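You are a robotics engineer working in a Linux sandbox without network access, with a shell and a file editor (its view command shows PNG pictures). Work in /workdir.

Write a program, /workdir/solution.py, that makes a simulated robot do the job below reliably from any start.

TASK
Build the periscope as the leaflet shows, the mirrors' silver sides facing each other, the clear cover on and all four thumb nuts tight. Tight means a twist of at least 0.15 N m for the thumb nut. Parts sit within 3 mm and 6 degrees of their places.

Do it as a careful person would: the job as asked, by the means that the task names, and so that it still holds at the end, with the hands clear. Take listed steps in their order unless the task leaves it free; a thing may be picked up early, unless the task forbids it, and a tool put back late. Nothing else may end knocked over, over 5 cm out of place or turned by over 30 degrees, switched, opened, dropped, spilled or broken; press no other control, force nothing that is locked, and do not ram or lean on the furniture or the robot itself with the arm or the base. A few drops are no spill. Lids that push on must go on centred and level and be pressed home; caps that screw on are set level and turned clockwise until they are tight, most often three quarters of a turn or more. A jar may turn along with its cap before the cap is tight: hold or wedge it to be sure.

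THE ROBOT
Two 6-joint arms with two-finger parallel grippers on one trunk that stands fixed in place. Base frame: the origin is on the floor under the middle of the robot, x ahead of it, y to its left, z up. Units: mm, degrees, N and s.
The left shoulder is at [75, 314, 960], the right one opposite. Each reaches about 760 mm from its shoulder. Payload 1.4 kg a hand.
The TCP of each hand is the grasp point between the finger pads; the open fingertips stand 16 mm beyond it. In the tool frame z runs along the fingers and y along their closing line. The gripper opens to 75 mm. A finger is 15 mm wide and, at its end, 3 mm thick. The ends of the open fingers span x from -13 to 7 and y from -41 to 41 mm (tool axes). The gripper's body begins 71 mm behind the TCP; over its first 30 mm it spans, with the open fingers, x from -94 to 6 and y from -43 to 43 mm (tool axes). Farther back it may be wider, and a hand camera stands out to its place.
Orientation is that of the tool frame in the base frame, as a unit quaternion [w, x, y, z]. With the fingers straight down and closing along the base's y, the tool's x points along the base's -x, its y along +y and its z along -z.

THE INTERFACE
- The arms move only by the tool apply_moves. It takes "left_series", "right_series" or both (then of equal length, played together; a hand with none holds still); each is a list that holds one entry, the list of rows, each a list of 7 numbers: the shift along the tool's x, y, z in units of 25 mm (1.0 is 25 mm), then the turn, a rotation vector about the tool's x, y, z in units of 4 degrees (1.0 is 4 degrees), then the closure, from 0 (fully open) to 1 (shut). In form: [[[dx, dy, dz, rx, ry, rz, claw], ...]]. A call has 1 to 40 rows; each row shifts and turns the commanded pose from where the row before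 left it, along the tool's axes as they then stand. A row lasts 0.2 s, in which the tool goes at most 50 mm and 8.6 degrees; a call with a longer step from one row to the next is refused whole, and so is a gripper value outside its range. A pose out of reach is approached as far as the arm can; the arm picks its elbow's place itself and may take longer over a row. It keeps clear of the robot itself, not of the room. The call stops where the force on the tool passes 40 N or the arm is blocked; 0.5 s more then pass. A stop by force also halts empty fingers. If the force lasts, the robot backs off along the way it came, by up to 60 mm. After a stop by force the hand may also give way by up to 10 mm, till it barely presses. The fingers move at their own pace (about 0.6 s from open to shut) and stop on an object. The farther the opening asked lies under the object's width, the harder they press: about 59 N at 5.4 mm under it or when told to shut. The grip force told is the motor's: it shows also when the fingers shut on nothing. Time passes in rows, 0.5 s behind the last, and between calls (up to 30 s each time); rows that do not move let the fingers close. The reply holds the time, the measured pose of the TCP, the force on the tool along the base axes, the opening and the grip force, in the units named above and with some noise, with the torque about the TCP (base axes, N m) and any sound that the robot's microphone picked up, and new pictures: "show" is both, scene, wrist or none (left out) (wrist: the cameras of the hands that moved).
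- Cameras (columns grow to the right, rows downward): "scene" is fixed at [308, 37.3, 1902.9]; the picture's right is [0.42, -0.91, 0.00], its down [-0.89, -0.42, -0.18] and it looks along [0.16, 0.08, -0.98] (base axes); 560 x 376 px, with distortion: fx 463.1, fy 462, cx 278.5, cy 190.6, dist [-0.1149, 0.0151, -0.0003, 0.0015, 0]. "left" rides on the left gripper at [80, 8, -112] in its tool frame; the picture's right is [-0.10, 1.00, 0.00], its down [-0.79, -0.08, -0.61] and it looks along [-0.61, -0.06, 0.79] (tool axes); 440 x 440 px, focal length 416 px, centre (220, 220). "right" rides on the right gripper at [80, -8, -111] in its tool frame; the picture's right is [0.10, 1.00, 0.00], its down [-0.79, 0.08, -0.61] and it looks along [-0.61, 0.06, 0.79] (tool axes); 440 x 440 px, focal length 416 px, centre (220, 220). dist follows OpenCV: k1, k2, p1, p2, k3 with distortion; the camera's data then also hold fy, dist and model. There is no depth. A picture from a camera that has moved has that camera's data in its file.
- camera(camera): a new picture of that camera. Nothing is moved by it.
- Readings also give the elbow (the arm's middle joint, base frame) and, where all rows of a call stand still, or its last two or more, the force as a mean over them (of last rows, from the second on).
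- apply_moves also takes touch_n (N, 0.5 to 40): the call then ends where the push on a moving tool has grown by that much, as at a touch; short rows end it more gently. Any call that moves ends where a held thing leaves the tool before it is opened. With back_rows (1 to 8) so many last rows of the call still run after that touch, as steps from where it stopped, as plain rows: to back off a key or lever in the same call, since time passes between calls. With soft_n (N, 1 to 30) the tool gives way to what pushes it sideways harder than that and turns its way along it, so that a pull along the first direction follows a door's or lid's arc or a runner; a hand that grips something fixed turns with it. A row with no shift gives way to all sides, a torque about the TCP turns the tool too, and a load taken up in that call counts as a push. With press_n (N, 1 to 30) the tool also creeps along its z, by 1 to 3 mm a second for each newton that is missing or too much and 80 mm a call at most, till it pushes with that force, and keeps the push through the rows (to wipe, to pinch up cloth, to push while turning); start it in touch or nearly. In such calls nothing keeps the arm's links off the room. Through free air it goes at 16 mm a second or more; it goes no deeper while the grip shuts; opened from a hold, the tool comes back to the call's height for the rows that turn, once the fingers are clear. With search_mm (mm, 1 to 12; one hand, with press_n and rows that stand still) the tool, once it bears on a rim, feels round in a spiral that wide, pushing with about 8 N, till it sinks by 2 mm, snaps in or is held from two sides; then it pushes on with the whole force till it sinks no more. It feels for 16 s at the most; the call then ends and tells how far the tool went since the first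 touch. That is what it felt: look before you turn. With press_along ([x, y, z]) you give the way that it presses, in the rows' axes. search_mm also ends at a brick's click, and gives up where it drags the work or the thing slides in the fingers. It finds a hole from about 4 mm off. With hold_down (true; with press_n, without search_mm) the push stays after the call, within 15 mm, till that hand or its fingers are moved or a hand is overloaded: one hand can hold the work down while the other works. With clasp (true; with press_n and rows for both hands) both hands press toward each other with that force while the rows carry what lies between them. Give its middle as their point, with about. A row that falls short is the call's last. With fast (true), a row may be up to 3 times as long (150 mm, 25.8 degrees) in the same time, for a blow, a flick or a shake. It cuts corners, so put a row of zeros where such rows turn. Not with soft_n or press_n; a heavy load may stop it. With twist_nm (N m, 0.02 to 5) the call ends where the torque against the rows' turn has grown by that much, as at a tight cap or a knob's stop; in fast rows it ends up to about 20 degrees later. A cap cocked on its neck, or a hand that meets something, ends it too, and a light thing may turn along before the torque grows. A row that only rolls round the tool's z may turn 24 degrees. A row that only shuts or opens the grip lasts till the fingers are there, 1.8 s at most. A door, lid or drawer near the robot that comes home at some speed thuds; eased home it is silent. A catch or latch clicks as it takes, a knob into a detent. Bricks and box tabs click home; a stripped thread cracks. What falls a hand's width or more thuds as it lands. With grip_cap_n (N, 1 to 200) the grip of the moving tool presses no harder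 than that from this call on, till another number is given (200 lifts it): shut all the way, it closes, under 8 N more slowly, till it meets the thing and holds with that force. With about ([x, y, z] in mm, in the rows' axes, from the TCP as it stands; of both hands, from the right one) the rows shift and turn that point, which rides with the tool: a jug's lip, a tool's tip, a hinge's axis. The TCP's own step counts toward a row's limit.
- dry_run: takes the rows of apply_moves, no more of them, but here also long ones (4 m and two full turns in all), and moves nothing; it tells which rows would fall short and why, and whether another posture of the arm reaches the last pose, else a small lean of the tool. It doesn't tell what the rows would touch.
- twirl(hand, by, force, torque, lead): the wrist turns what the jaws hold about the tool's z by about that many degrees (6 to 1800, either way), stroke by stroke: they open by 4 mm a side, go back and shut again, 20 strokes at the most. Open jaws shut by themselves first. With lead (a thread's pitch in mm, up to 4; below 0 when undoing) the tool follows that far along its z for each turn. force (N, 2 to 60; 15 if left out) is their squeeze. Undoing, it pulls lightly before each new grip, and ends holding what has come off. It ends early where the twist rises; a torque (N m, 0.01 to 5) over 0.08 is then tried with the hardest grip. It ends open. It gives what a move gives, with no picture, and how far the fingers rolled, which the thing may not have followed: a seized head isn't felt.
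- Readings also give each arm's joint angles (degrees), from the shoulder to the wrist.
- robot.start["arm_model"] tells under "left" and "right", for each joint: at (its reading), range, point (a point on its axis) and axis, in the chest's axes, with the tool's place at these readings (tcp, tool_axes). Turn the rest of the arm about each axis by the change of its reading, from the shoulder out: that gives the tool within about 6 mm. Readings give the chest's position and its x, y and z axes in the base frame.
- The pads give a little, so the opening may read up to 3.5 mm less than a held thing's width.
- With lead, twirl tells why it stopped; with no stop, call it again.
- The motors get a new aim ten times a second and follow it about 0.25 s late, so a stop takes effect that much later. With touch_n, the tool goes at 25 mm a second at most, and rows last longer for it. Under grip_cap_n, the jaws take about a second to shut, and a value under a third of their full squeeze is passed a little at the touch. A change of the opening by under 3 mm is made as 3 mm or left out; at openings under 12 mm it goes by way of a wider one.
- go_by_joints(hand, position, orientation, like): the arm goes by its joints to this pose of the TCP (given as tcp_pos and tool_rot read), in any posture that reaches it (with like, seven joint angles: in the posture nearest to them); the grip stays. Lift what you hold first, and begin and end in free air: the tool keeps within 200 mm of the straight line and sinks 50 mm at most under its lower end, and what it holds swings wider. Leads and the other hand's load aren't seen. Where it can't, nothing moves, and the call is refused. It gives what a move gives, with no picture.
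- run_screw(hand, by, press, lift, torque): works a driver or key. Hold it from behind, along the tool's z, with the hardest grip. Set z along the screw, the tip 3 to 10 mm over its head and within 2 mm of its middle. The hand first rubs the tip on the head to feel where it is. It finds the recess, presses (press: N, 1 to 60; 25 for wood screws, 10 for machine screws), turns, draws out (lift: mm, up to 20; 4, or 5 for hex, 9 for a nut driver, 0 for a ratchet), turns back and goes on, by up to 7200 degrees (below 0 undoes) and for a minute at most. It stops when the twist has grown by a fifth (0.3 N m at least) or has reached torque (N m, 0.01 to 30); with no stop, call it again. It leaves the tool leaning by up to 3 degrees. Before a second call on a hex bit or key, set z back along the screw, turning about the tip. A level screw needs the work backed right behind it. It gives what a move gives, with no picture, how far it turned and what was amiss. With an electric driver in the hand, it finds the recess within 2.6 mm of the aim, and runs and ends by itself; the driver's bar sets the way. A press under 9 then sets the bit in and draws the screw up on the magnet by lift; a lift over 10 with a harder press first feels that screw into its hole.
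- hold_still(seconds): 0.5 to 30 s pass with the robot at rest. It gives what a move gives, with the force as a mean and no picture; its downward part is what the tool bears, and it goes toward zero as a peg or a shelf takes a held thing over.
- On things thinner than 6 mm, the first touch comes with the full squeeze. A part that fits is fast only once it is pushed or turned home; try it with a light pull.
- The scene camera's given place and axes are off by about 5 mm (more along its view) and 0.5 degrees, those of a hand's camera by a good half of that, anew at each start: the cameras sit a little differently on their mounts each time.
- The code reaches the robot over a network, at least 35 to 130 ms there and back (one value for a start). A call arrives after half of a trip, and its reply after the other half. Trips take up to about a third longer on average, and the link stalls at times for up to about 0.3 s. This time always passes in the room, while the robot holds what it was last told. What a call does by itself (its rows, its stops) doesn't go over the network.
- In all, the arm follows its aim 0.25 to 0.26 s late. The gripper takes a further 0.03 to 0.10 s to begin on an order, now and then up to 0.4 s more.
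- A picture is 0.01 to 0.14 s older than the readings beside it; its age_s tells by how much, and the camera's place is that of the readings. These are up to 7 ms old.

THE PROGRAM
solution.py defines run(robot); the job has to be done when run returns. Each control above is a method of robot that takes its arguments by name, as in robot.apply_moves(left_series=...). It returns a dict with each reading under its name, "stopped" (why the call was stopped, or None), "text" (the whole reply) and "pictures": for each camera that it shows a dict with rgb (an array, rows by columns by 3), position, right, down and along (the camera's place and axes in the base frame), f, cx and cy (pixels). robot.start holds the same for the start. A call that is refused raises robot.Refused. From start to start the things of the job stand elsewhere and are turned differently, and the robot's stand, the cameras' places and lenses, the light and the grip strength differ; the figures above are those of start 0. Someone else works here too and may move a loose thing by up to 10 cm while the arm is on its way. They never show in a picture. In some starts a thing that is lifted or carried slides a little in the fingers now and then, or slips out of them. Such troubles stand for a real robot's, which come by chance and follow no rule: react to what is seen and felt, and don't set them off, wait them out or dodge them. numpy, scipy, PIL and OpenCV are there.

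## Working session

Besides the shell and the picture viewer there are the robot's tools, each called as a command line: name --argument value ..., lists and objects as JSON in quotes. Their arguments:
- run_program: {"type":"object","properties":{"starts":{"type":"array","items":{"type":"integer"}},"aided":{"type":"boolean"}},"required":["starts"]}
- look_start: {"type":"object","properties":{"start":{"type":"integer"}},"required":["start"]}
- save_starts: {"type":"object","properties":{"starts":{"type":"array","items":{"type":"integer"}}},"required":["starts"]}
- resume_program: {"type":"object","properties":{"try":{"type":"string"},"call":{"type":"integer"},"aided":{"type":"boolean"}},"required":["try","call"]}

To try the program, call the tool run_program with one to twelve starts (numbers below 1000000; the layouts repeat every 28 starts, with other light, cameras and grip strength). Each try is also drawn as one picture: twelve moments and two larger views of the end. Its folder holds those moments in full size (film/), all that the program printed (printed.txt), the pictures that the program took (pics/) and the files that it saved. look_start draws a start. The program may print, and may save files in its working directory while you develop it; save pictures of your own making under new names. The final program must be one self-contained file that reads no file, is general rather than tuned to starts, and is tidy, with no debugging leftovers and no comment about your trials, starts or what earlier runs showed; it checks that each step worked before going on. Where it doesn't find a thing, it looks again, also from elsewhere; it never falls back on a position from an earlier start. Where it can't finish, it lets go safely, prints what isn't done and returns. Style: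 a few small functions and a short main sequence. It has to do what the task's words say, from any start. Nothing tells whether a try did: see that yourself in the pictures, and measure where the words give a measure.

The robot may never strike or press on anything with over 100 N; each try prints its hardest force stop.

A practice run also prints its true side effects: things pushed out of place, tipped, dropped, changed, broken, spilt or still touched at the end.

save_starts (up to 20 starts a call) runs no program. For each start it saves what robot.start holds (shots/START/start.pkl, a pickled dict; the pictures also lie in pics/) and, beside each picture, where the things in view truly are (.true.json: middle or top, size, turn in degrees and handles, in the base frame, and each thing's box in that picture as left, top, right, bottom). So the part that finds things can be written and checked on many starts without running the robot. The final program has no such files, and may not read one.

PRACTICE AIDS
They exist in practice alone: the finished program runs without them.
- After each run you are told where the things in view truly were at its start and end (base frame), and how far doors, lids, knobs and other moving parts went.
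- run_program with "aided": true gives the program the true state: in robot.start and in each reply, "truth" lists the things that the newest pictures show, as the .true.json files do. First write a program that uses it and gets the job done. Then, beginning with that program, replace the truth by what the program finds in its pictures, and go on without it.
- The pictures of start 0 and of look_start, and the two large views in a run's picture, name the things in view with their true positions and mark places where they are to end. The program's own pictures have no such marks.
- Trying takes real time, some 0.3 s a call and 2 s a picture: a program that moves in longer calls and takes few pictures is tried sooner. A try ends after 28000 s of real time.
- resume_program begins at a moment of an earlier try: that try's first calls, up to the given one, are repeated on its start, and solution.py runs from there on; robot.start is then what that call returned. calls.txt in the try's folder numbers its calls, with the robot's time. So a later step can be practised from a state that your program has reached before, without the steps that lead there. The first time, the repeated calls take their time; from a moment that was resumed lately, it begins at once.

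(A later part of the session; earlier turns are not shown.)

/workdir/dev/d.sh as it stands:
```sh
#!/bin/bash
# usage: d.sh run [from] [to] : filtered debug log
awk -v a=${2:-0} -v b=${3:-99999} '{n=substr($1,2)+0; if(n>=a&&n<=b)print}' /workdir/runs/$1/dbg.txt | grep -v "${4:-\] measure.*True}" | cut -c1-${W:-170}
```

```bash
cd /workdir; cat src/b_see.py
```

```text
# ---------------------------------------------------------------- pictures

def sample(image, pixels):
    """Values of an image at any array of pixel positions; NaN outside it."""
    flat = np.asarray(pixels, np.float32).reshape(-1, 2)
    padded = np.pad(flat, ((0, -len(flat) % 1024 + 1024), (0, 0))).reshape(-1, 1024, 2)
    values = cv2.remap(image, padded, None, cv2.INTER_LINEAR, borderValue=(np.nan,) * 4)
    return values.reshape(-1, *image.shape[2:])[:len(flat)].reshape(
        pixels.shape[:-1] + image.shape[2:])


def traits(rgb):
    """How much each colour looks like each kind of thing; a step of 1 is a clear difference."""
    r, g, b = np.moveaxis(rgb, -1, 0)
    total = r + g + b + 30
    light = np.log(total) / 0.25
    return np.stack([-light, light, (r - b) / total / 0.05, (r + g - 2 * b) / total / 0.15,
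                     (g - r) / total / 0.08, (b - r) / total / 0.05, (r - g) / total / 0.1,
                     (b - r) / total / 0.03], -1)


TRAIT = {name: k for k, name in enumerate(
    ("dark", "light", "wood", "end wall", "long wall", "pane", "mirror", "steel"))}


class View:
    """A hand camera's picture, with the arm's state at that moment."""

    def __init__(self, arm, picture):
        self.arm, self.bent, self.opening = arm, arm.bent, arm.opening
        self.rgb = picture["rgb"].astype(np.float32) * arm.balance
        self.f, self.centre = picture["f"], np.array([picture["cx"], picture["cy"]]) - 0.5
        self.clear = self.rgb.copy()
        self.clear[self.hand_mask()] = np.nan

    @property
    def camera(self):
        return self.arm.chain(self.bent + self.arm.offsets)[0] @ self.arm.mount

    def pixels(self, T, points):
        """Where points lie in the picture, T being their frame as the camera sees it."""
        seen = apply(T, points)
        return seen[..., :2] / np.maximum(seen[..., 2:], 1) * self.f + self.centre

    def ground(self, pixel, z):
        """The point at height z that a pixel shows."""
        camera = self.camera
        ray = camera[:3, :3] @ np.r_[(pixel - self.centre) / self.f, 1]
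        return camera[:3, 3] + ray * (z - camera[2, 3]) / min(ray[2], -0.05)

    def hand_mask(self):
        mask = np.zeros(self.rgb.shape[:2], np.uint8)
        pieces = [corners([50, 90, 6]) + [-40, 0, -64]]
        root = [[6, 32, -71], [6, -1, -71], [-85, -1, -71]]
        for side in (1, -1):
            for points in (np.r_[FINGER_BACK[:2], FINGER_PAD, root[1:]],
                           np.r_[FINGER_BACK[1:], FINGER_PAD[2:], root]):
                pieces.append((points + [0, self.opening / 2, 0]) * [1, side, 1])
        for points in pieces:
            outline = self.pixels(inv(self.arm.mount), points).round().astype(np.int32)
            cv2.fillConvexPoly(mask, cv2.convexHull(outline), 1)
        return cv2.dilate(mask, np.ones((5, 5), np.uint8)) > 0

    def balance(self):
        """Gains that give the commonest light colour, the table's, its usual hue."""
        seen = self.clear[~np.isnan(self.clear[..., 0])] + 1
        seen = seen[(seen.sum(1) > 0.8 * np.median(seen.sum(1))) & (seen.max(1) < 250)]
        hues, bins = np.log(seen[:, ::2] / seen[:, 1:2]), np.arange(-0.3, 0.3, 0.005)
        counts = cv2.GaussianBlur(np.histogram2d(*hues.T, bins)[0], (0, 0), 2)
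        red, blue = bins[list(np.unravel_index(counts.argmax(), counts.shape))]
        return np.exp([0.05 - red, 0, -0.125 - blue], dtype=np.float32)

    def from_above(self, image, z, grid, tip=0):
        """An image of this view redrawn on a level grid at height z."""
        points = np.dstack([grid, np.full(grid.shape[:2], z)])
        return np.nan_to_num(sample(image, self.pixels(inv(self.camera @ turn(x=tip)), points)))


class Edges:
    """Points along a model's edges: direction, outward side, the trait inside, and precision."""

    def __init__(self):
        self.rows = np.zeros((0, 11))

    def add(self, a, b, outward, trait, blur=1.0, spacing=4.0):
        a, b = np.asarray(a, float), np.asarray(b, float)
        length = norm(b - a)
        inset = min(2.0, 0.3 * length) / length
        shares = np.linspace(inset, 1 - inset, max(3, int(length / spacing)))
        self.put(a + np.outer(shares, b - a), unit(b - a), outward, trait, blur)

    def put(self, points, along, outward, trait, blur=1.0):
        rows = np.zeros((len(points), 11))
        rows[:, :3], rows[:, 3:6], rows[:, 6:9] = points, along, outward
        rows[:, 9:] = TRAIT[trait], blur
        self.rows = np.r_[self.rows, rows]

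    def add_circle(self, radius, z, trait, blur=1.0, count=36, bulge=0):
        angles = np.radians(np.arange(count) * 360 / count)
        out = np.c_[np.cos(angles), np.sin(angles), 0 * angles]
        self.put(out * radius + UP * z, np.cross(UP, out), unit(out + UP * bulge), trait, blur)

    def add_box(self, T, half, eye, trait, blur=1.0, rounded=0.0, floor=False, spacing=4.0):
        """The outline of a box as it is seen from eye."""
        eye, core = apply(inv(T), eye), np.array(half) - rounded
        for k, i, j in ((0, 1, 2), (1, 2, 0), (2, 0, 1)):
            for si, sj in product((1, -1), repeat=2):
                middle, along = np.zeros(3), np.eye(3)[k] * core[k]
                middle[i], middle[j] = si * core[i], sj * core[j]
                both_or_none = (si * eye[i] > core[i]) == (sj * eye[j] > core[j])
                if both_or_none or (middle[2] < 0 and not floor):
                    continue
                out = unit(np.cross(along, middle - eye))
                out *= np.sign(out @ middle)
                a, b = apply(T, middle + out * rounded + [along, -along])
                self.add(a, b, T[:3, :3] @ out, trait, blur, spacing)

    def hide(self, T, half, eye):
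        """Drops the points that lie behind a box."""
        eye, points = apply(inv(T), eye), apply(inv(T), self.rows[:, :3])
        ways = points - eye + 1e-9
        ends = np.sort([(-np.array(half) - eye) / ways, (half - eye) / ways], axis=0)
        enter, leave = ends[0].max(1), ends[1].min(1)
        outside = (abs(points) > half).any(1)
        self.rows = self.rows[~((enter < leave) & (enter < 1) & (leave > 0) & outside)]

    def drawn(self, view, T):
        """Pixel positions and outward normals."""
        points, along, outward = self.rows[:, :3], self.rows[:, 3:6], self.rows[:, 6:9]
        at = view.pixels(T, points)
        normal = unit((view.pixels(T, points + along) - at)[:, ::-1] * [-1, 1])
        side = ((view.pixels(T, points + outward) - at) * normal).sum(1, keepdims=True)
        return at, normal * np.where(side < 0, -1, 1)

    def own_trait(self, rgb):
        kinds = self.rows[:, 9].astype(int)
        return traits(rgb)[np.arange(len(kinds)), ..., kinds]

    def contrast(self, image, at, normal):
        """How well each point parts inside from outside; at may hold many trials per point."""
        step = normal[:, None] * 2.5
        inside, outside = (self.own_trait(sample(image, at + s)) for s in (-step, step))
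        return np.nan_to_num(np.clip(inside - outside, -0.5, 1.5))

    def best_shift(self, view, T, reach):
        """The shift in pixels that best lays the edges on the picture's."""
        at, normal = self.drawn(view, T)
        trials = np.array(list(product(np.arange(-reach, reach + 0.1, 2), repeat=2)))
        score = self.contrast(view.clear, at[:, None] + trials, normal).sum(0)
        return trials[(score * (1 - norm(trials, axis=1) / 100)).argmax()]

    def seek(self, image, at, normal, reach):
        """The picture's edge across each point, whether there is one, and whether it is in view."""
        steps = np.arange(-reach - 2, reach + 2.01, 0.5)
        line = at[:, None] + normal[:, None] * steps[:, None]
        beside = normal[:, None, ::-1] * [-1, 1]
        rgb = sum(sample(image, line + beside * k) for k in (-1, 0, 1)) / 3
        trait = self.own_trait(rgb)
        fall = np.nan_to_num(trait[:, :-8] - trait[:, 8:])
        slope = np.nan_to_num(norm(rgb[:, 2:] - rgb[:, :-2], axis=2))
        before, peak, after = slope[:, 2:-4], slope[:, 3:-3], slope[:, 4:-2]
        merit = np.sqrt(peak) * np.clip(fall, 0, 2) * (peak >= before) * (peak >= after)
        best = np.arange(len(at)), (merit * np.exp(-0.5 * (steps[4:-4] / reach) ** 2)).argmax(1)
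        a, b, c = before[best], peak[best], after[best]
        offset = steps[4:-4][best[1]] + 0.25 * (a - c) / np.minimum(a - 2 * b + c, -1e-6)
        in_view = ~np.isnan(trait[:, len(steps) // 2 + np.array([-4, 4])]).any(1)
        return at + normal * offset[:, None], (fall[best] > 0.6) & (merit[best] > 0), in_view


def fit(view, edges, frame, mean, spread, reaches, start=None, image=None):
    """Moves the parameters of frame(v) until the edges lie on the picture's.

    Returns them, their covariance, and how many points agree out of how many in view."""
    image = view.clear if image is None else image
    v, prior = np.array(mean if start is None else start, float), inv(spread)
    if not len(edges.rows):
        return v, spread, 0, 0
    points, blur = edges.rows[:, :3], edges.rows[:, 10]
    for reach in reaches:
        at, normal = edges.drawn(view, frame(v))
        found, good, in_view = edges.seek(image, at, normal, reach)

        def misses(v):
            return ((view.pixels(frame(v), points) - found) * normal).sum(1) * good

        J = np.array([misses(v + d) - misses(v) for d in np.eye(len(v)) * 0.01]).T * 100
        miss = misses(v)
        for _ in range(4):
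            weight = good / (1 + (miss / (reach / 3)) ** 2) ** 2 / (0.8 * blur) ** 2
            information = J.T @ (J * weight[:, None]) + prior
            step = -np.linalg.solve(information, J.T @ (weight * miss) + prior @ (v - mean))
            v, miss = v + step, miss + J @ step
    return v, inv(information), int((good & in_view & (abs(miss) < 1.3)).sum()), int(in_view.sum())


# ---------------------------------------------------------------- the board and the rack

def part_half(kind):
    return np.array([LENGTH[kind], THICK, HEIGHT]) / 2


class Tray:
    """A wooden plate on the table.  Its frame lies in the middle of its top."""

    def __init__(self, name, place, size, slots=(), filled=False, studs=()):
        self.name, self.place, self.slots, self.studs = name, place, slots, studs
        self.half, self.top = np.array(size) / 2, TABLE + size[2]
        self.filled, self.covered, self.nuts = [filled] * len(slots), False, {}
        self.seen = None

    @property
    def pose(self):
        return level(self.place, self.top)

    @property
    def block(self):
        return self.pose, self.half, 0

    def seat(self, k):
        """The pose of the part that stands in slot k, in the tray's frame."""
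        _, x, y, angle = self.slots[k]
        return shift(x, y, HEIGHT / 2 - SUNK) @ turn(z=angle)

    def solids(self):
        """The boxes that stand on the tray: pose and half sizes."""
        boxes = [(self.seat(k), part_half(slot[0]))
                 for k, slot in enumerate(self.slots) if self.filled[k]]
        boxes += [(shift(*stud, STUD_TOP / 2), np.r_[3, 3, STUD_TOP / 2]) for stud in self.studs]
        boxes += [(shift(*stud, 66), np.array([12, 12, 12])) for stud in self.nuts]
        return boxes + [(COVER_SEAT @ HANDLE_PLACE, HANDLE)] * self.covered

    def edges(self, eye):
        edges = Edges()
        for k, (kind, x, y, angle) in enumerate(self.slots):
            if self.filled[k]:
                half = part_half(kind) - UP * SUNK / 2
                edges.add_box(raised(self.seat(k), SUNK / 2), half, eye, kind, 2.0, rounded=1.0)
            else:
                rim = shift(x, y) @ turn(z=angle)
                for a, b, out in rectangle(rim, part_half(kind) + 0.55):
                    edges.add(a, b, out, "dark")
        edges.add_box(shift(z=-self.half[2]), self.half, eye, "wood", 2.0, floor=True,
                      spacing=6 if self.slots else 3)
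        for x, y in self.studs:
            foot = np.array([x, y, 0.0])
            across = unit(np.cross(foot - eye, UP))
            for out in (across, -across):
                edges.add(foot + out * 3 + UP * 6, foot + out * 3 + UP * 62, out, "steel")
        for T, half in self.solids():
            edges.hide(T, half + 1.0, eye)
        return edges

    def layers(self):
        """For a search from above: (trait, height, points that should show it)."""
        layers = {}
        for k, (kind, x, y, angle) in enumerate(self.slots):
            line = np.outer(np.arange(3 - LENGTH[kind] / 2, LENGTH[kind] / 2, 4), [1, 0, 0])
            keys = [(kind, 44), (kind, 30)] if self.filled[k] else [("dark", 0)]
            for key in keys:
                layers.setdefault(key, []).extend(apply(self.seat(k), line)[:, :2])
        if self.covered:
            layers["handle", 78] = np.concatenate([ring(HANDLE - inset) for inset in (3, 7)])
        if not self.slots:
            layers = {("wood", 0): ring(self.half - 9), ("table", 0): ring(self.half + 12)}
        return [(trait, self.top + z, np.array(points)) for (trait, z), points in layers.items()]


def rectangle(T, half):
    """The four sides of a rectangle: both ends and the outward direction."""
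    ends = apply(T, corners([*half[:2], 0])[[0, 4, 6, 2]])
    return [(a, b, unit(np.cross(b - a, T[:3, 2]))) for a, b in zip(ends, np.roll(ends, -1, 0))]


def ring(half, spacing=5):
    """Points (x, y) around a rectangle."""
    return np.concatenate([np.linspace(a, b, int(norm(b - a) / spacing) + 1, endpoint=False)
                           for a, b, _ in rectangle(np.eye(4), half)])[:, :2]


def likeness(view, kind):
    """An image that is near 1 where the picture shows a kind of thing and 0 elsewhere."""
    dark, _, wood, yellow, green, _, red, _ = np.moveaxis(
        traits(cv2.GaussianBlur(view.rgb, (0, 0), 0.8)), -1, 0)
    around = traits(cv2.morphologyEx(view.rgb, cv2.MORPH_CLOSE, np.ones((23, 23), np.uint8)))
    signs = {
        "dark": [(dark - around[..., TRAIT["dark"]]) / 2, around[..., TRAIT["wood"]] - 1],
        "end wall": [2 * (yellow - 3.2), red < 1.4],
        "long wall": [2 * (green - 0.6), red < 1.4],
        "mirror": [2 * (red - 1.7)],
        "pane": [0 * red],
        "wood": [2 * (wood - 1.3), 4 * (1.2 - red)],
        "table": [2 * (1.7 - wood)],
        "handle": [6 * (red - 0.68), 3.4 - yellow],
        "not handle": [6 * (0.85 - red)]}[kind]
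    image = np.prod(np.clip(signs, 0, 1), axis=0) * ~np.isnan(view.clear[..., 0])
    return image.astype(np.float32)


def search(views, layers, yaws, tips=(0,), away=(), cell=4.0):
    """The likeliest places (x, y, yaw) of a pattern in some views, each with the camera's tip."""
    middle = np.mean([view.ground(view.centre, TRAY_TOP)[:2] for view in views], axis=0)
    grid = np.dstack(np.meshgrid(*[np.arange(-80, 81) * cell] * 2)) + middle
    images = {kind: [likeness(view, kind) for view in views] for kind, _, _ in layers}
    reach = int(max(norm(points, axis=1).max() for _, _, points in layers) / cell) + 1
    found = []
    for tip in tips:
        plans = [cv2.GaussianBlur(np.max([view.from_above(image, z, grid, tip) for view, image
                                          in zip(views, images[kind])], axis=0), (0, 0), 1.0)
                 for kind, z, _ in layers]
        for yaw in yaws:
            score = 0
            for plan, (_, _, points) in zip(plans, layers):
                kernel = np.zeros((2 * reach + 1,) * 2, np.float32)
                cells = (points @ turn(z=yaw)[:2, :2].T / cell).round().astype(int) + reach
                np.add.at(kernel, (cells[:, 1], cells[:, 0]), 1)
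                score = score + cv2.filter2D(plan, -1, kernel, borderType=cv2.BORDER_CONSTANT)
            for tray in away:
                score[norm(grid - tray.place[:2], axis=2) < 150] = 0
            best = np.unravel_index(score.argmax(), score.shape)
            found.append((score[best], np.r_[grid[best], yaw], tip))
    guesses = []
    for _, place, tip in sorted(found, key=lambda f: -f[0]):
        if all(norm(place - other) > 10 or tip != other_tip for other, other_tip in guesses):
            guesses.append((place, tip))
    return guesses[:6]


class Bench:
    """Both arms' errors and the places of the board and the rack, estimated together."""

    def __init__(self, robot):
        self.robot, self.state = robot, np.zeros(33)
        arm_spread = [1.5, 3, 3, 4, 2.5, 3, 2.5, 2.5, 2.5, 0.2, 0.2, 0.2]
        self.spread = np.diag(np.r_[arm_spread * 2, [100, 100, 50] * 3] ** 2)
        self.left = Arm(robot, "left", self.state[:12], self.obstacles)
        self.right = Arm(robot, "right", self.state[12:24], self.obstacles)
        self.board = Tray("board", self.state[24:27], (262, 120, 17), GROOVES, False, STUDS)
        self.rack = Tray("rack", self.state[27:30], (260, 210, 17), SLOTS, True)
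        self.mat = Tray("cover's board", self.state[30:], (270, 210, 12))
        self.span = {self.left: np.arange(12), self.right: np.arange(12, 24),
                     self.board: np.arange(24, 27), self.rack: np.arange(27, 30),
                     self.mat: np.arange(30, 33)}
        self.cover, self.pulled, self.mirror_turned = None, np.zeros(3), {}
        self.spots, self.tightened = [], dict.fromkeys(STUDS, 0)
        for arm in (self.left, self.right):
            self.tie_offsets(arm)

    @property
    def home(self):
        """Where the rack would be if the robot had not moved it."""
        return self.rack.place - self.pulled

    @property
    def front(self):
        """The table reaches at least as far forward as the trays that were found on it."""
        return max(self.home[0] - 125, self.mat.place[0] - 155)

    def obstacles(self):
        """The board and the rack with all that may stand on them, as blocks."""
        return [(raised(tray.pose, 82), tray.half, 3)
                for tray in (self.board, self.rack) if tray.seen is not None]

    def tie_offsets(self, arm):
        """Amid its workspace an arm's offsets turn the tool but hardly shift it."""
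        T = pose(arm.root + [300, 0, -80]) @ facing(0)
        q, span = arm.solve(T)[0], self.span[arm][:6]
        _, axes, points = arm.chain(q)
        J = np.radians(np.cross(axes, T[:3, 3] - points)).T / 3.0
        spread = inv(inv(self.spread[np.ix_(span, span)]) + J.T @ J)
        self.absorb(span, -spread @ J.T @ J @ arm.sag(q), spread)

    def loosen(self, tray, by):
        """Allows for the tray having moved by about so many mm."""
        span = self.span[tray]
        self.spread[span, span] += np.square([by, by, by / 2])

    def absorb(self, span, values, spread):
        """Takes over a new estimate of a part of the state."""
        before = self.spread[np.ix_(span, span)]
        gain = self.spread[:, span] @ inv(before)
        self.state += gain @ (values - self.state[span])
        self.spread += gain @ (spread - before) @ gain.T

    def find_mount(self, view):
        """Measures where the camera sits on the hand, from the outline of the open fingers."""
        arm, edges = view.arm, Edges()
        for side, (line, outward) in product((1, -1), ((FINGER_BACK, 1), (FINGER_PAD, -1))):
            line = (line + [0, view.opening / 2, 0]) * [1, side, 1]
            for a, b in zip(line, line[1:]):
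                edges.add(a, b, [0, outward * side, 0], "dark", 0.8, spacing=2)
        given, span = inv(arm.given_mount), self.span[arm][6:]
        trials = np.array(list(product(np.arange(-8, 8.1), repeat=3)))
        at = view.pixels(given, edges.rows[:, None, :3] - trials @ given[:3, :3])
        best = trials[edges.contrast(view.rgb, at, edges.drawn(view, given)[1]).sum(0).argmax()]
        v, spread, agree, seen = fit(
            view, edges, lambda v: inv(arm.given_mount @ untwist(v)), self.state[span],
            self.spread[np.ix_(span, span)], (5, 3, 2), np.r_[best, 0, 0, 0], view.rgb)
        if agree > 0.8 * seen:
            self.absorb(span, v, spread)
        return agree > 0.8 * seen

    def register(self, view, tray, held=None, guess=None):
        """Fits a tray to a view; returns the number of agreeing points and a way to accept it."""
        arm = view.arm
        span = np.r_[self.span[arm], self.span[tray]]
        place, tip = (tray.place.copy(), 0) if guess is None else guess
        mean = np.r_[self.state[span[:12]], place, np.zeros(6)]
        spread = np.diag(np.r_[np.zeros(15), np.repeat([0.8, 0.25], 3) ** 2])
        spread[:15, :15] = self.spread[np.ix_(span, span)]
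        if guess is not None:
            spread[12:15, 12:15] += np.diag([100, 100, 50]) ** 2

        def frame(v):
            tool = arm.chain(view.bent + v[:6])[0] @ untwist(v[15:])
            return inv(tool @ arm.given_mount @ untwist(v[6:12])) @ level(v[12:15], tray.top)

        def model(v):
            camera = inv(frame(v))
            edges = tray.edges(camera[:3, 3])
            if held is not None:
                edges.hide(camera @ inv(arm.mount) @ held[0], held[1], camera[:3, 3])
            return edges

        def toward(T, v):
            """The likeliest parameters near v that give the tray pose T in the camera."""
            for _ in range(2):
                back = inv(frame(v))
                J = np.array([twist(back @ frame(v + d)) for d in np.eye(21) * 0.01]).T * 100
                v = v + spread @ J.T @ inv(J @ spread @ J.T + 0.01 * np.eye(6)) @ twist(back @ T)
            return v

        v = toward(turn(x=-tip) @ frame(mean), mean) if tip else mean
        edges = model(v)
        aside = edges.best_shift(view, frame(v), 18) / view.f
        v = toward(shift(*aside * frame(v)[2, 3]) @ frame(v), v)
        v = fit(view, edges, frame, mean, spread, (9, 6) if guess is None else (14, 9, 6), v)[0]
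        v, after, agree, seen = fit(view, model(v), frame, mean, spread, (4, 3, 2), v)
        surprise = (v - mean) @ inv(spread) @ (v - mean)

        def accept():
            tray.place[:] = place
            self.spread[np.ix_(span, span)] = spread[:15, :15]
            self.absorb(span, v[:15], after[:15, :15])
            tray.seen = view.camera @ frame(v)

        veiled = tray.covered or held
        if guess is None and tray.slots:
            enough = max(28, (0.24 if veiled else 0.4) * seen)
        else:
            enough = max(60, (0.33 if veiled else 0.55) * seen)
        return agree if agree > enough and surprise < 150 else 0, accept

    def measure(self, view, tray, held=None, anywhere=False):
        """Finds a tray in a view: near where it was, or anywhere that fits clearly better."""
        agree, accept = (0, None) if tray.seen is None else self.register(view, tray, held)
        if anywhere:
            pitch = self.span[view.arm][1:4]
            unsure = self.spread[np.ix_(pitch, pitch)].sum() > 2
            yaws = tray.place[2] + HALF_TURN
            if tray is self.rack and tray.seen is None:
                yaws = np.r_[yaws, yaws + 180]
            guesses = search([view], tray.layers(), yaws, (-6, -3, 0, 3, 6) if unsure else (0,))
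            guesses += [(guesses[0][0] + [0, 0, yaw], guesses[0][1]) for yaw in (4, -4, 8, -8)]
            results = [self.register(view, tray, held, guess) for guess in guesses]
            agree, accept = max([(1.2 * agree, accept), *results], key=lambda result: result[0])
        if agree:
            accept()
        return agree > 0

    def find_mat(self, views):
        """Finds the cover's board, which a single view may not tell from other wood.  As two of
        its edges fit just as well when it is turned about their corner, that is tried next."""
        mat = self.mat
        guesses = search(views, mat.layers(), HALF_TURN, away=(self.board, self.rack))
        for favour in (1, 1.15):
            results = [[self.register(view, mat, guess=guess) for view in views]
                       for guess in guesses]
            scores = [sum(agree for agree, _ in result) for result in results]
            say('mat', scores)
            best = results[np.argmax([favour * scores[0], *scores[1:]])]
            if sum(agree > 0 for agree, _ in best) < 2:
                return False
            max(best, key=lambda result: result[0])[1]()
            middles = apply(mat.pose, corners(mat.half - mat.half[[1, 0, 2]])[::2])
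            guesses = [(mat.place.copy(), 0)]
            guesses += [([x, y, mat.place[2] + 90], 0) for x, y, _ in middles]
        for view in views:
            self.measure(view, mat)
        return True
```

```bash
cd /workdir; cat src/c_things.py; cat dev/r16.py; cat dev/rp.py; cat dev/r19.py; cat dev/e6.py
```

```text
# ---------------------------------------------------------------- the cover and the nuts

PLATE, HANDLE, ROUND = np.array([131, 60, 3.0]), np.array([40, 11, 13.0]), 4.0
COVER_SEAT, HANDLE_PLACE = shift(z=HEIGHT - SUNK), shift(z=2 * PLATE[2] + HANDLE[2])
# A nut's frame lies in the middle of its body, z toward its flat side.  Radius, bottom and top:
NUT_BODY, NUT_COLLAR = (12.8, -6.5, 6.5), (7.5, -11.5, -6.5)
NUT_HOLE, NUT_BOX = 3.3, np.full(3, 14)


def locate(views, model, T, spread, reaches=(10, 6)):
    """Refines the pose of a thing whose edges are model(eye); also tells the share that agrees."""
    v, spread, shares = np.zeros(6), np.diag(np.square(spread)), []
    for view in views:
        before, mean = inv(view.camera) @ T, v
        for stage in (reaches, (4, 3, 2)):
            edges = model(inv(before @ untwist(v))[:3, 3])
            v, after, agree, seen = fit(view, edges, lambda v: before @ untwist(v), mean, spread,
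                                        stage, v)
        spread = after + np.diag(np.repeat([1.0, 0.3], 3) ** 2)
        shares.append(agree / max(seen, 0.5 * len(edges.rows), 1))
    return T @ untwist(v), np.mean(shares)


def slid(view, model, T):
    """A pose shifted on its level to where the picture shows the thing's outline."""
    seen = inv(view.camera) @ T
    pixel = view.pixels(seen, np.zeros(3)) + model(inv(seen)[:3, 3]).best_shift(view, seen, 26)
    return pose(view.ground(pixel, T[2, 3]), T[:3, :3])


def in_hand(views, model, hold, masked=True):
    """The tool's pose in the frame of the thing it holds, which may have slid away from hold."""
    def frame(v):
        return inv(hold @ untwist(v) @ views[0].arm.mount)

    def estimate(view):
        image, fits = view.clear if masked else view.rgb, []
        for z, pitch in product((0, -4, -8), (0, -5, 5)):
            v = fit(view, edges, frame, np.zeros(6), spread, (12, 6, 3, 2), [0, 0, z, 0, pitch, 0],
                    image)[0]
            at, normal = edges.drawn(view, frame(v))
            contrast = np.average(edges.contrast(image, at[:, None], normal)[:, 0],
                                  weights=1 / edges.rows[:, 10])
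            fits.append((contrast - 0.005 * v @ inv(spread) @ v, v))
        say('   estimate', *max(fits, key=lambda f: f[0]))
        show(view, edges, frame(max(fits, key=lambda f: f[0])[1]), 'hand')
        return max(fits, key=lambda f: f[0])[1]

    edges = model(inv(frame(np.zeros(6)))[:3, 3])
    spread = np.diag(np.square([3, 0.3, 4, 0.3, 2.5, 0.3]))
    return hold @ untwist(np.median([estimate(view) for view in views], axis=0))


def held_part_edges(kind, hold, eye):
    """The outline of a part, as far as it stands clear of the fingers that hold it."""
    edges = Edges()
    edges.add_box(np.eye(4), part_half(kind), eye, kind, rounded=1.5, floor=True, spacing=1)
    ends = abs(edges.rows[:, 4]) > 0.9
    edges.rows[~ends, 10] = 3
    edges.rows = edges.rows[ends | (apply(inv(hold), edges.rows[:, :3])[:, 0] > 12)]
    return edges


def red_side(view, T):
    """Whether the mirror at pose T has its red back toward its own +y (1) or -y (-1)."""
    side = np.sign(apply(inv(T), view.camera[:3, 3])[1])
    face = [(x, side * THICK / 2, z) for x, z in product(range(-24, 25, 6), range(0, 22, 4))]
    red = np.nanmean(sample(likeness(view, "mirror"), view.pixels(inv(view.camera) @ T, face)))
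    return side if red > 0.5 else -side


def seating(view, tray, k):
    """How the part in slot k stands off its seat, and how well the picture shows it."""
    kind, seat = tray.slots[k][0], tray.seat(k)

    def model(eye):
        edges = Edges()
        edges.add_box(shift(z=SUNK / 2), part_half(kind) - UP * SUNK / 2, eye, kind, rounded=1.0,
                      spacing=2)
        for T, half in tray.solids():
            edges.hide(inv(seat) @ T, half + 1.0, eye)
        return edges

    T, share = locate([view], model, tray.seen @ seat, [0.5, 0.4, 4, 2, 3, 0.3], (14, 9, 6))
    return twist(inv(tray.seen @ seat) @ T), share


def cover_edges(eye):
    """The cover's frame lies in the middle of its plate's underside."""
    edges = Edges()
    edges.add_box(shift(z=PLATE[2]), PLATE, eye, "steel", 1.5, floor=True, spacing=6)
    edges.hide(HANDLE_PLACE, HANDLE + 1, eye)
    edges.add_box(HANDLE_PLACE, HANDLE, eye, "wood", rounded=ROUND, floor=True, spacing=2.5)
    return edges


def find_cover(view):
    """The cover's pose, or None."""
    inside = np.concatenate([ring(HANDLE - inset, 4) for inset in (3, 7)])
    layers = [("handle", TABLE + 38, inside), ("not handle", TABLE + 38, ring(HANDLE + 24))]
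    fits = [locate([view], cover_edges, shift(*place[:2], TABLE + 12) @ turn(z=place[2]),
                   [8, 8, 3, 3, 3, 4], (14, 9, 6))
            for place, _ in search([view], layers, HALF_TURN)]
    T, share = max(fits, key=lambda f: f[1])
    return T if share > 0.6 else None


def nut_edges(eye):
    edges = Edges()
    for radius, low, high in (NUT_BODY, NUT_COLLAR):
        edges.add_circle(radius, low, "dark", bulge=-1)
        edges.add_circle(radius, high, "dark", bulge=1)
        for side in (1, -1) if norm(eye[:2]) > radius else ():
            out = turn(z=bearing(eye) + side * np.degrees(np.arccos(radius / norm(eye[:2]))))[:3, 0]
            edges.add(out * radius + UP * low, out * radius + UP * high, out, "dark", spacing=2)
    points, along, outward = edges.rows[:, :3], edges.rows[:, 3:6], edges.rows[:, 6:9]
    sight = unit(points - eye)
    aside = unit(np.cross(sight, along))
    aside *= np.sign((aside * outward).sum(1, keepdims=True))
    rays = (points + aside * 0.5)[:, None] + sight[:, None] * np.arange(-30, 30, 0.5)[:, None]
    for radius, low, high in (NUT_BODY, NUT_COLLAR):
        heights = rays[..., 2]
        inside = (norm(rays[..., :2], axis=2) < radius) & (heights > low) & (heights < high)
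        edges.rows[inside.any(1), 10] = 0
    edges.rows = edges.rows[edges.rows[:, 10] > 0]
    if abs(unit(eye)[2]) > 0.3:
        edges.add_circle(NUT_HOLE, NUT_BODY[2] if eye[2] > 0 else NUT_COLLAR[1], "dark", count=20)
    return edges


def dark_spots(view):
    """Pixels at the middles of dark grey patches as large as a nut and with a sharp outline."""
    red, _, blue = np.moveaxis(cv2.GaussianBlur(view.rgb, (0, 0), 1.0), -1, 0)
    around = cv2.morphologyEx(red.copy(), cv2.MORPH_CLOSE, np.ones((95, 95)))
    shade = (red + 1) / (around + 1) + 0 * view.clear[..., 0]
    circle, spots = np.array([turn(z=angle)[:2, 0] for angle in range(0, 360, 12)]), []

    def stands_out(pixel, radius):
        rays = sample(shade, pixel + np.arange(0.6 * radius, 1.6 * radius)[:, None, None] * circle)
        rays = rays[:, ~np.isnan(rays).any(0)]
        return (rays.shape[1] > 10 and np.percentile((rays[5:] / rays[:-5]).max(0), 15) > 1.2
                and np.nanmedian(sample(shade, pixel + 0.45 * radius * circle)) < 0.55)

    for limit in (0.7, 0.6, 0.48, 0.38, 0.3):
        dark = np.uint8((shade < limit) & (abs(red - blue) < 0.17 * around))
        depth = cv2.distanceTransform(np.pad(dark, 1), cv2.DIST_L2, 5)[1:-1, 1:-1]
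        while depth.max() > 4:
            pixel = np.array(np.unravel_index(depth.argmax(), depth.shape)[::-1])
            radius = view.f * 13 / norm(view.ground(pixel, TABLE + 15) - view.camera[:3, 3])
            new = all(norm(pixel - other) > 1.3 * radius for other in spots)
            if new and 3 < 0.5 * radius < depth.max() < 1.3 * radius and stands_out(pixel, radius):
                spots.append(pixel)
            cv2.circle(depth, pixel, int(max(1.4 * radius, 1.5 * depth.max())), 0, -1)
    return spots


def rest_height(tilt):
    """How high the middle of a nut's body is when it touches the ground at some tilt."""
    across, along = np.sin(np.radians(tilt)), np.cos(np.radians(tilt))
    return max(radius * across - z * along
               for radius, *ends in (NUT_BODY, NUT_COLLAR) for z in ends)


def find_nut(views, pixel, grounds):
    """The pose of the nut that a pixel of the last view shows on one of some grounds, or None."""
    ways = [(0, 0, [5, 5, 2, 0.01, 0.01]), (180, 0, [5, 5, 2, 0.01, 0.01])]
    ways += [(tilt, heading, spread) for heading in range(0, 360, 30)
             for tilt, spread in ((90, [2, 5, 5, 15, 0.01]), (40, [4, 5, 4, 15, 10]))]
    fits = []
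    for ground, (tilt, heading, spread) in product(grounds, ways):
        T = pose(views[-1].ground(pixel, ground + rest_height(tilt)))
        T = slid(views[-1], nut_edges, T @ turn(z=heading) @ turn(y=tilt))
        T, share = locate(views, nut_edges, T, [*spread, 0.01], (8, 6))
        fits.append((share - 0.05 * (tilt == 40), T))
    share, T = max(fits, key=lambda f: f[0])
    return T if share > 0.66 else None
import sys
from rp import *
run=sys.argv[1]
m=module(run);t=tape(run,int(sys.argv[2]))
me=m.Bench.measure
def f(self,view,tray,held=None,anywhere=False):
    r=me(self,view,tray,held,anywhere)
    if r and tray is self.board and tray.filled[2] and held is None:
        off,share=m.seating(view,tray,2);print(t.i,off,round(share,2),flush=True)
    return r
m.Bench.measure=f
play(m,t)
"""offline replay of a logged try with the program that made it"""
import sys,os,pickle,types,tempfile
import numpy as np
class Done(BaseException): pass
class Tape:
    Refused=type('Refused',(Exception,),{})
    def __init__(s,L,upto=None): s.L=L;s.start=L[0][2];s.i=0;s.upto=upto or len(L)-1
    def __getattr__(s,n):
        def f(**k):
            s.i+=1
            if s.i>s.upto: raise Done
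            assert s.L[s.i][0]==n,(s.i,n,s.L[s.i][0])
            return s.L[s.i][2]
        return f
def module(run):
    src=open(f'/workdir/runs/{run}/solution.py').read().split('# ---- development hooks')[0]
    m=types.ModuleType('m');exec(src+'\ndef say(*a): pass\ndef show(*a): pass\ndef keep(*a): pass\n',m.__dict__);return m
def tape(run,upto=None): return Tape(pickle.load(open(f'/workdir/runs/{run}/log.pkl','rb')),upto)
def play(m,t):
    try: m.run(t)
    except Done: pass
np.set_printoptions(precision=2,suppress=True,linewidth=200)
import sys,re
from rp import *
for run in sys.argv[1:]:
    txt=open(f'/workdir/runs/{run}/dbg.txt').read();end=re.findall(r'\[(\d+)\] DONE the mirror in groove 8',txt)
    m=module(run);t=tape(run,int(end[0]) if end else None)
    ap=m.approach;G=[]
    def f(bench,arm,tray,T,heights,held=None):
        G[:]=[tray,T,[]]
        try: return ap(bench,arm,tray,T,heights,held)
        finally:
            if held is not None: print(run[-3:],t.i,' | '.join('%5.1f %5.1f %4.0f r%4.1f F%3.0f'%tuple(e) for e in G[2]),flush=True)
            G[:]=[]
    m.approach=f
    me=m.Bench.measure
    def g(self,view,tray,*a,**k):
        r=me(self,view,tray,*a,**k)
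        if G:
            P=view.arm.pose@m.shift(z=50);Q=tray.seen@G[1]@m.shift(z=50)
            d=m.gap(Q,P);y=Q[:3,1];x=np.cross(y,[0,0,1]);G[2].append([d[:3]@x,d[:3]@y,d[2],d[3:]@x,view.arm.force[2]])
        return r
    m.Bench.measure=g
    play(m,t)
def main(robot):
    bench, steps = restore(robot, STATE)
    for _ in range(COUNT):
        if not steps or not attempt(bench, *steps[0][1:]): break
        say('DONE', steps.pop(0)[0]); keep(bench, steps)
run=guarded(main)
```

```bash
cd /workdir; ls runs | tail -12; ls runs/030_start174 | grep state; W=170 dev/d.sh 030_start174 328 400 | head -90
```

```text
028_start166
029_start143
030_start171
030_start173
030_start174
030_start177
030_start179
030_start180
030_start181
030_start183
030_start195
030_start197
state_0058.pkl
state_0142.pkl
state_0181.pkl
state_0221.pkl
state_0290.pkl
state_0328.pkl
state_0390.pkl
state_0466.pkl
state_0505.pkl
state_0744.pkl
state_0865.pkl
state_0991.pkl
state_1156.pkl
state_1459.pkl
state_1520.pkl
state_1615.pkl
state_1700.pkl
state_1728.pkl
state_1748.pkl
state_1840.pkl
state_1860.pkl
state_1878.pkl
[328] seating 4 [ 0.18 -0.12  0.5  -0.24  2.06  0.39] 0.9864864864864865
[328] DONE the pane in groove 5
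[328] TIME 465.0 137.7 real 595 cpu 50
[342] grasp l [-0.14 -0.82 -1.44  0.   -0.03  0.13] 7.1
[354]    estimate 1.4159890553059795 [-1.02  0.11  1.92 -0.06  1.12  0.1 ]
[354]    estimate 1.4765008371788806 [-1.06  0.13  2.03 -0.04  1.07  0.1 ]
[354]    estimate 1.4834532999813421 [-1.04  0.14  2.01 -0.03  1.05  0.11]
[354] in hand pane [-1.04  0.13  2.01 -0.04  1.07  0.1 ]
[356]   corner [4.  0.  3.5 5. ] [-29.23  13.53  29.52   0.38  11.79   0.5 ] [ 7.5  6.  30.6]
[357]   corner [  4.   -13.53   3.5    5.  ] [-30.1    4.86  18.39   1.85  11.49  -0.18] [ 1.7  3.3 14.1]
[358]   ! apply_moves {} None ['heard: thud']
[358]   corner [  4.   -16.89   3.5    5.  ] [-18.57   0.73  13.64   2.21   7.84  -0.58] [ 0.2  0.2 13.6]
[359]   corner [  4.   -19.13   3.5    5.  ] [-11.86  -2.92   6.34   1.96   6.38  -0.63] [ 4.9 -3.7  6.7]
[360]   corner [ -6.   -17.63   6.5    5.  ] [-5.63 -2.21  7.8   2.26  7.08 -0.13] [-7.5  3.2  0.2]
[361]   corner [-11.   -17.63   6.5    5.  ] [-1.   -1.93  8.37  2.17  7.16 -0.13] [-5.9  3.  -0.7]
[362]   corner [-16.   -17.63   6.5    5.  ] [ 4.03 -2.61  6.62  2.07  7.23 -0.13] [-6.7  3.5 -0.4]
[363]   corner [-1.   0.  -3.5  0. ] [-2.33 -0.31  6.55 -1.2   0.63 -0.05] [ 4.3 -2.7 15.1]
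[363]   feet [6.49 6.63 7.6  7.74]
[365] insert False board 5
[374]    estimate 1.2948812454002654 [-5.21  0.09  1.   -0.08 -2.94  0.05]
[374]    estimate 1.2776565776524755 [-5.89  0.1   1.29 -0.1  -3.33  0.05]
[374]    estimate 1.2523524132760098 [-5.86  0.04  1.91 -0.08 -3.61  0.01]
[374] in hand pane [-5.86  0.09  1.29 -0.08 -3.33  0.05]
[378]   corner [4.  0.  3.5 5. ] [-6.82  2.92 11.34 -0.04  5.31 -0.15] [ 2.8 -1.8 13.2]
[379]   corner [ 4.   -2.92  3.5   5.  ] [-7.02  1.94 11.17  0.16  5.61 -0.15] [ 4.1 -2.1 11.8]
[380]   corner [ 4.   -3.36  3.5   5.  ] [-6.71  1.67 11.27  0.01  5.53 -0.01] [ 2.9 -2.2 12.2]
[381]   corner [ 4.   -6.53  3.5   5.  ] [-9.01 -1.    6.67  0.43  5.76 -0.26] [-0.3  0.3  1.2]
[382]   corner [-6.   -5.03  6.5   5.  ] [-1.52  0.12  7.36  0.58  6.39  0.12] [-5.6  1.4  0.1]
[383]   corner [-11.    -5.03   6.5    5.  ] [3.57 0.16 7.9  0.49 6.47 0.12] [-5.2  2.8  0.4]
[384]   corner [-1.   0.  -3.5  0. ] [ 1.45 -0.96  2.71 -0.95 -0.22 -0.15] [ 2.5 -2.8  9.5]
[384]   feet [2.63 2.77 2.45 2.59]
[387] insert True board 5
[390] seating 5 [-0.51 -0.77 -2.22  0.05  2.56  0.42] 0.8352941176470589
[390] DONE the pane in groove 6
[390] TIME 547.2 137.7 real 734 cpu 51
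```

```bash
cd /workdir/dev; timeout 500 python r19.py 030_start174 030_start173; cat hook.py
```

```text
set_part: the grip missed
174 131  -1.8   1.7  101 r 0.4 F -1 |  -1.2  -2.2   66 r 0.0 F  0 |  -1.0  -2.6   25 r 0.1 F  1
174 169  -2.3   4.3  100 r 0.2 F -2 |   0.5   1.1   66 r-0.0 F  1 |  -0.5   0.6   25 r 0.0 F  1
174 206  -2.9  -0.5   95 r 0.4 F -0 |   0.3  -1.8   66 r-0.2 F  0 |  -0.2  -1.3   23 r-0.0 F  0
174 276  -1.7   2.9   99 r 0.1 F -1 |   0.9  -0.6   67 r-0.0 F  1 |   0.5  -0.7   25 r-0.1 F  1
174 313  -0.3  -3.0  103 r-0.6 F -2 |  -1.3   0.6   65 r 0.2 F -1 |  -0.4   1.3   23 r-0.1 F  1
174 354   2.6  -4.0   96 r-0.5 F -1 |  -5.2  13.3   65 r 2.6 F -2 | -17.8  11.5   47 r 0.9 F 22
174 374  -3.6  -1.8   99 r 0.8 F  1 |  -1.6   3.6   63 r 1.0 F -0 |  -1.7   3.6   25 r 0.7 F  1
174 415  -2.9   3.1  102 r 0.1 F -1 |  -0.4   2.2   63 r 0.4 F  0 |   1.4   0.3   22 r-0.2 F -0
174 431  -1.1  -1.3  101 r-0.2 F -2 |  -0.6   2.5   61 r 0.8 F -2 |  -0.8  -1.0   21 r 0.3 F -0
174 451   0.1   1.6  102 r-0.6 F -2 |   0.2   1.4   63 r 0.5 F -0 |  -0.4   1.8   23 r 0.4 F  0
174 490  -3.2   2.4  102 r 0.8 F -1 |   0.3  -0.6   67 r 0.2 F  1 |   1.2  -1.3   25 r 0.2 F  1
173 103  -4.4   1.8   98 r 0.3 F  0 |  -1.6   1.4   67 r 0.1 F  0 |  -0.8  -0.0   21 r 0.3 F  0
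173 141  -2.3   2.8   99 r 0.2 F  0 |   1.0   0.5   67 r 0.1 F  1 |   0.8  -0.1   23 r 0.2 F  1
173 205  -0.6   2.3   98 r 2.8 F -0 |  -0.0   1.6   67 r 0.2 F -1 |   0.6  -0.8   23 r-0.2 F  0
173 268  -0.9  -0.8   98 r 0.2 F  0 |  -0.7  -0.3   69 r-0.1 F  1 |   0.3   0.7   24 r-0.1 F  1
173 303   2.1  -2.6  101 r-3.2 F -1 |   0.3  -0.2   67 r-0.3 F  1 |  -0.1   0.2   23 r-0.4 F  1
173 339  -2.1   1.4  100 r 0.2 F -1 |  -0.2  -2.3   66 r-0.4 F  1 |  -0.6  -1.0   22 r-0.3 F  0
173 378  -1.5   2.8  100 r 0.4 F -0 |  -1.2   0.3   66 r 0.1 F  1 |  -0.6   0.9   23 r 0.1 F  0
173 418  -2.9   0.1  101 r-0.0 F -0 |  -0.4   1.1   67 r 0.2 F  1 |   0.7   1.1   23 r 0.0 F  1
# ---- development hooks
import pickle as _pk, time as _time, traceback as _tb
np.set_printoptions(precision=2,suppress=True,linewidth=220)
_LOG=[];_OUT=[];_LAST=[];_N=[0]
def say(*a):
    with open('dbg.txt','a') as f: print(f'[{_N[0]}]',*a,file=f)
class _Rob:
    def __init__(s,r): s._r=r;s.start=r.start;s.Refused=r.Refused;_LOG.append(('start',{},r.start))
    def __getattr__(s,n):
        def f(**k):
            r=getattr(s._r,n)(**k);_LOG.append((n,k,r));_N[0]+=1
            ex=[l for l in r['text'].split('\n') if not l.startswith(('left_','right_','time_s','chest','left joints allow','right joints allow','taken','stops so far'))]
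            sd=k.get('hand') or ('left' if 'left_series' in k else 'right' if 'right_series' in k else None)
            o={a:b for a,b in k.items() if 'series' not in a}
            if sd and sd+'_tcp_pos' in r: 
                with open('calls2.txt','a') as g: print(_N[0],r.get('time_s'),n,sd[0],o,r[sd+'_tcp_pos'],'F',r[sd+'_force'],'M',r[sd+'_wrist_torque'],'op',r[sd+'_opening'],r[sd+'_grasp_force'],r['stopped'] or '',ex or '',file=g)
            if ex or r['stopped']: say('  !',n,o,r['stopped'],ex)
            return r
        return f
def overlay(view,edges,T,txt='',s=1):
    im=np.uint8(np.where(np.isnan(view.clear),view.rgb*.8+[25,0,25],view.rgb))[:,:,::-1]
    im=cv2.resize(im,None,fx=s,fy=s,interpolation=cv2.INTER_CUBIC)
    if edges is not None and len(edges.rows):
        at,n=edges.drawn(view,T);f,g,iv=edges.seek(view.clear,at,n,2)
        for p,q,ok,i in zip(at,f,g,iv):
            if i: cv2.circle(im,tuple(np.round((p+.5)*s-.5).astype(int)),1 if s>1 else 0,(0,255,0) if ok and norm(p-q)<1.3 else (255,0,0),-1)
    im=im[::-1,::-1].copy();cv2.putText(im,txt,(4,16),0,.5,(0,255,255),1);return im
_fit=fit
def fit(view,edges,frame,*a,**k):
    o=_fit(view,edges,frame,*a,**k);_LAST[:]=[view,edges,frame(o[0]),o[2],o[3]];return o
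_measure=Bench.measure
def _m(self,view,tray,*a,**k):
    old=tray.place.copy();ok=_measure(self,view,tray,*a,**k)
    say('measure',view.arm.side[0],tray.name,ok,_LAST[3:],tray.place,'d',tray.place-old,'local',gap(tray.pose,tray.seen) if ok else '')
    cv2.imwrite(f'o{_N[0]:04d}_{tray.name}.jpg',overlay(*_LAST[:3],f'{_N[0]} {tray.name} {ok}'));return ok
Bench.measure=_m
def truth(r,name): return [t for t in r.get('truth',[]) if name in t['name']]
def guarded(main):
    def run(robot):
        try: main(_Rob(robot))
        except Exception:
            say(_tb.format_exc());print(_tb.format_exc()[-700:])
        _pk.dump(_LOG,open('log.pkl','wb'))
    return run
if 'run' in globals(): run=guarded(run)
def _wrap(name,fmt):
    f=globals()[name]
    def g(*a,**k):
        r=f(*a,**k);say(name,*fmt(r,*a,**k));return r
    globals()[name]=g
_wrap('route',lambda r,b,t,s:(t.name,None) if r is None else (t.name,len(r),r[0],r[-1]))
_wrap('grasp',lambda r,arm,T,*a:(arm.side[0],gap(T,arm.pose),arm.opening))
def show(view,edges,T,name):
    import copy;v=copy.copy(view);v.clear=v.rgb;cv2.imwrite(f'o{_N[0]:04d}_{name}.jpg',overlay(v,edges,T,str(_N[0]),2))
_wrap('insert',lambda r,b,t,k,T,*a:(r,t.name,k))
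_locate=locate
def locate(views,model,*a,**k):
    r=_locate(views,model,*a,**k)
    if len(views)==1: cv2.imwrite(f'o{_N[0]:04d}_loc.jpg',overlay(*_LAST[:3],f'{_N[0]} {r[1]:.2f}'))
    return r

_fn=find_nut
def find_nut(views,*a):
    T=_fn(views,*a);say('find_nut',None if T is None else (T[:3,3],T[:3,2]))
    v=views[-1];cv2.imwrite(f'o{_N[0]:04d}_nut.jpg',overlay(v,None if T is None else nut_edges(apply(inv(T),v.camera[:3,3])),None if T is None else inv(v.camera)@T,f'{_N[0]}'));return T
_AK=('claw','balance','given_mount','command');_TK=('filled','covered','nuts','seen');_BK=('spread','cover','pulled','mirror_turned','spots','tightened')
def keep(b,steps):
    D=dict(start=_LOG[0][2],state=b.state,left=len(steps),n=_N[0],b={k:getattr(b,k) for k in _BK},
      arms=[{k:getattr(a,k) for k in _AK} for a in(b.left,b.right)],trays=[{k:getattr(a,k) for k in _TK} for a in(b.board,b.rack,b.mat)])
    _pk.dump(D,open(f'state_{_N[0]:04d}.pkl','wb'));say('TIME',b.left.reply['time_s'],b.right.reply['time_s'],'real %.0f cpu %.0f'%(_time.time()-_T0,_time.process_time()))
_T0=_time.time()
def restore(robot,f):
    D=_pk.load(open(f,'rb'));now=robot.start;robot.start=D['start'];_LOG[0]=('start',{},D['start']);b=Bench(robot);b.state[:]=D['state'];_N[0]=D['n']
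    b.__dict__.update(D['b'])
    for o,d in zip((b.left,b.right,b.board,b.rack,b.mat),D['arms']+D['trays']): o.__dict__.update(d)
    for a in(b.left,b.right): a.take(now);a.command=a.reading
    return b,job()[-D['left']:] if D['left'] else []
```

```bash
cd /workdir; awk '$1>=342 && $1<=357' runs/030_start174/calls2.txt | cut -c1-200; cat dev/r18.py; cd dev; timeout 300 python r18.py 030_start174 2>&1 | tail -30
```

```text
342 481.1 apply_moves l {'grip_cap_n': 200} [424.6, 177.8, 804.2] F [-2.7, 0.4, -0.3] M [-0.03, 0.0, -0.01] op 7.1 54.7  
343 482.1 apply_moves l {} [423.7, 177.6, 814.2] F [-0.6, 0.5, -2.3] M [0.01, -0.01, 0.03] op 7.1 55.3  
344 483.7 apply_moves l {} [424.5, 176.9, 900.3] F [-1.2, -0.3, -1.1] M [-0.04, -0.03, 0.02] op 7.1 54.7  
345 486.5 apply_moves l {} [381.4, -71.7, 912.7] F [-5.4, 4.4, -2.5] M [-0.15, -0.17, 0.04] op 7.1 55.3  
346 487.3 apply_moves l {} [373.9, -68.1, 907.6] F [5.3, -3.5, 0.0] M [-0.14, -0.22, 0.02] op 7.1 54.7  
349 489.8 apply_moves l {} [360.2, -58.1, 874.5] F [-2.1, 2.1, -1.0] M [0.01, -0.01, 0.03] op 7.1 55.0  
352 492.2 apply_moves l {} [352.6, -61.8, 853.3] F [5.1, 1.9, 23.4] M [0.06, 0.34, -0.01] op 7.1 55.1  
355 494.6 apply_moves l {} [349.8, -60.7, 846.7] F [6.3, 4.2, 29.2] M [0.09, 0.46, -0.05] op 7.1 55.0  
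356 496.4 apply_moves l {} [347.8, -61.5, 838.5] F [7.5, 6.0, 30.6] M [-0.03, 0.64, -0.12] op 7.2 54.7  
357 499.4 apply_moves l {} [350.9, -70.9, 827.1] F [1.7, 3.3, 14.1] M [-0.11, 0.56, -0.06] op 7.1 55.0  
import sys
from rp import *
run=sys.argv[1];lo=int(sys.argv[2])
m=module(run);t=tape(run,int(sys.argv[3]))
ap=m.approach;ins=m.insert
def f(bench,arm,tray,T,heights,held=None):
    if t.i>=lo:
        print(t.i,'approach',tray.name,'room',[round(float(arm.room(m.raised(tray.pose@T,h))),1) for h in (0,22,65,100)],'q',arm.solve(tray.pose@T))
        G[:]=[tray,T]
    return ap(bench,arm,tray,T,heights,held)
G=[]
m.approach=f
pl=m.Arm.play
def p(self,path,*a,**k):
    r=pl(self,path,*a,**k)
    if G and t.i>=lo:
        goal=G[0].seen@G[1];cmd=self.chain(self.solve(path[-1])[0]+self.sag(self.solve(path[-1])[0])+self.offsets)[0]
        print(t.i,'cmd',m.twist(m.inv(goal)@cmd),'is',m.twist(m.inv(goal)@self.pose),self.q.round())
    return r
m.Arm.play=p
play(m,t)
Traceback (most recent call last):
  File "/workdir/dev/r18.py", line 3, in <module>
    run=sys.argv[1];lo=int(sys.argv[2])
                           ~~~~~~~~^^^
IndexError: list index out of range
```

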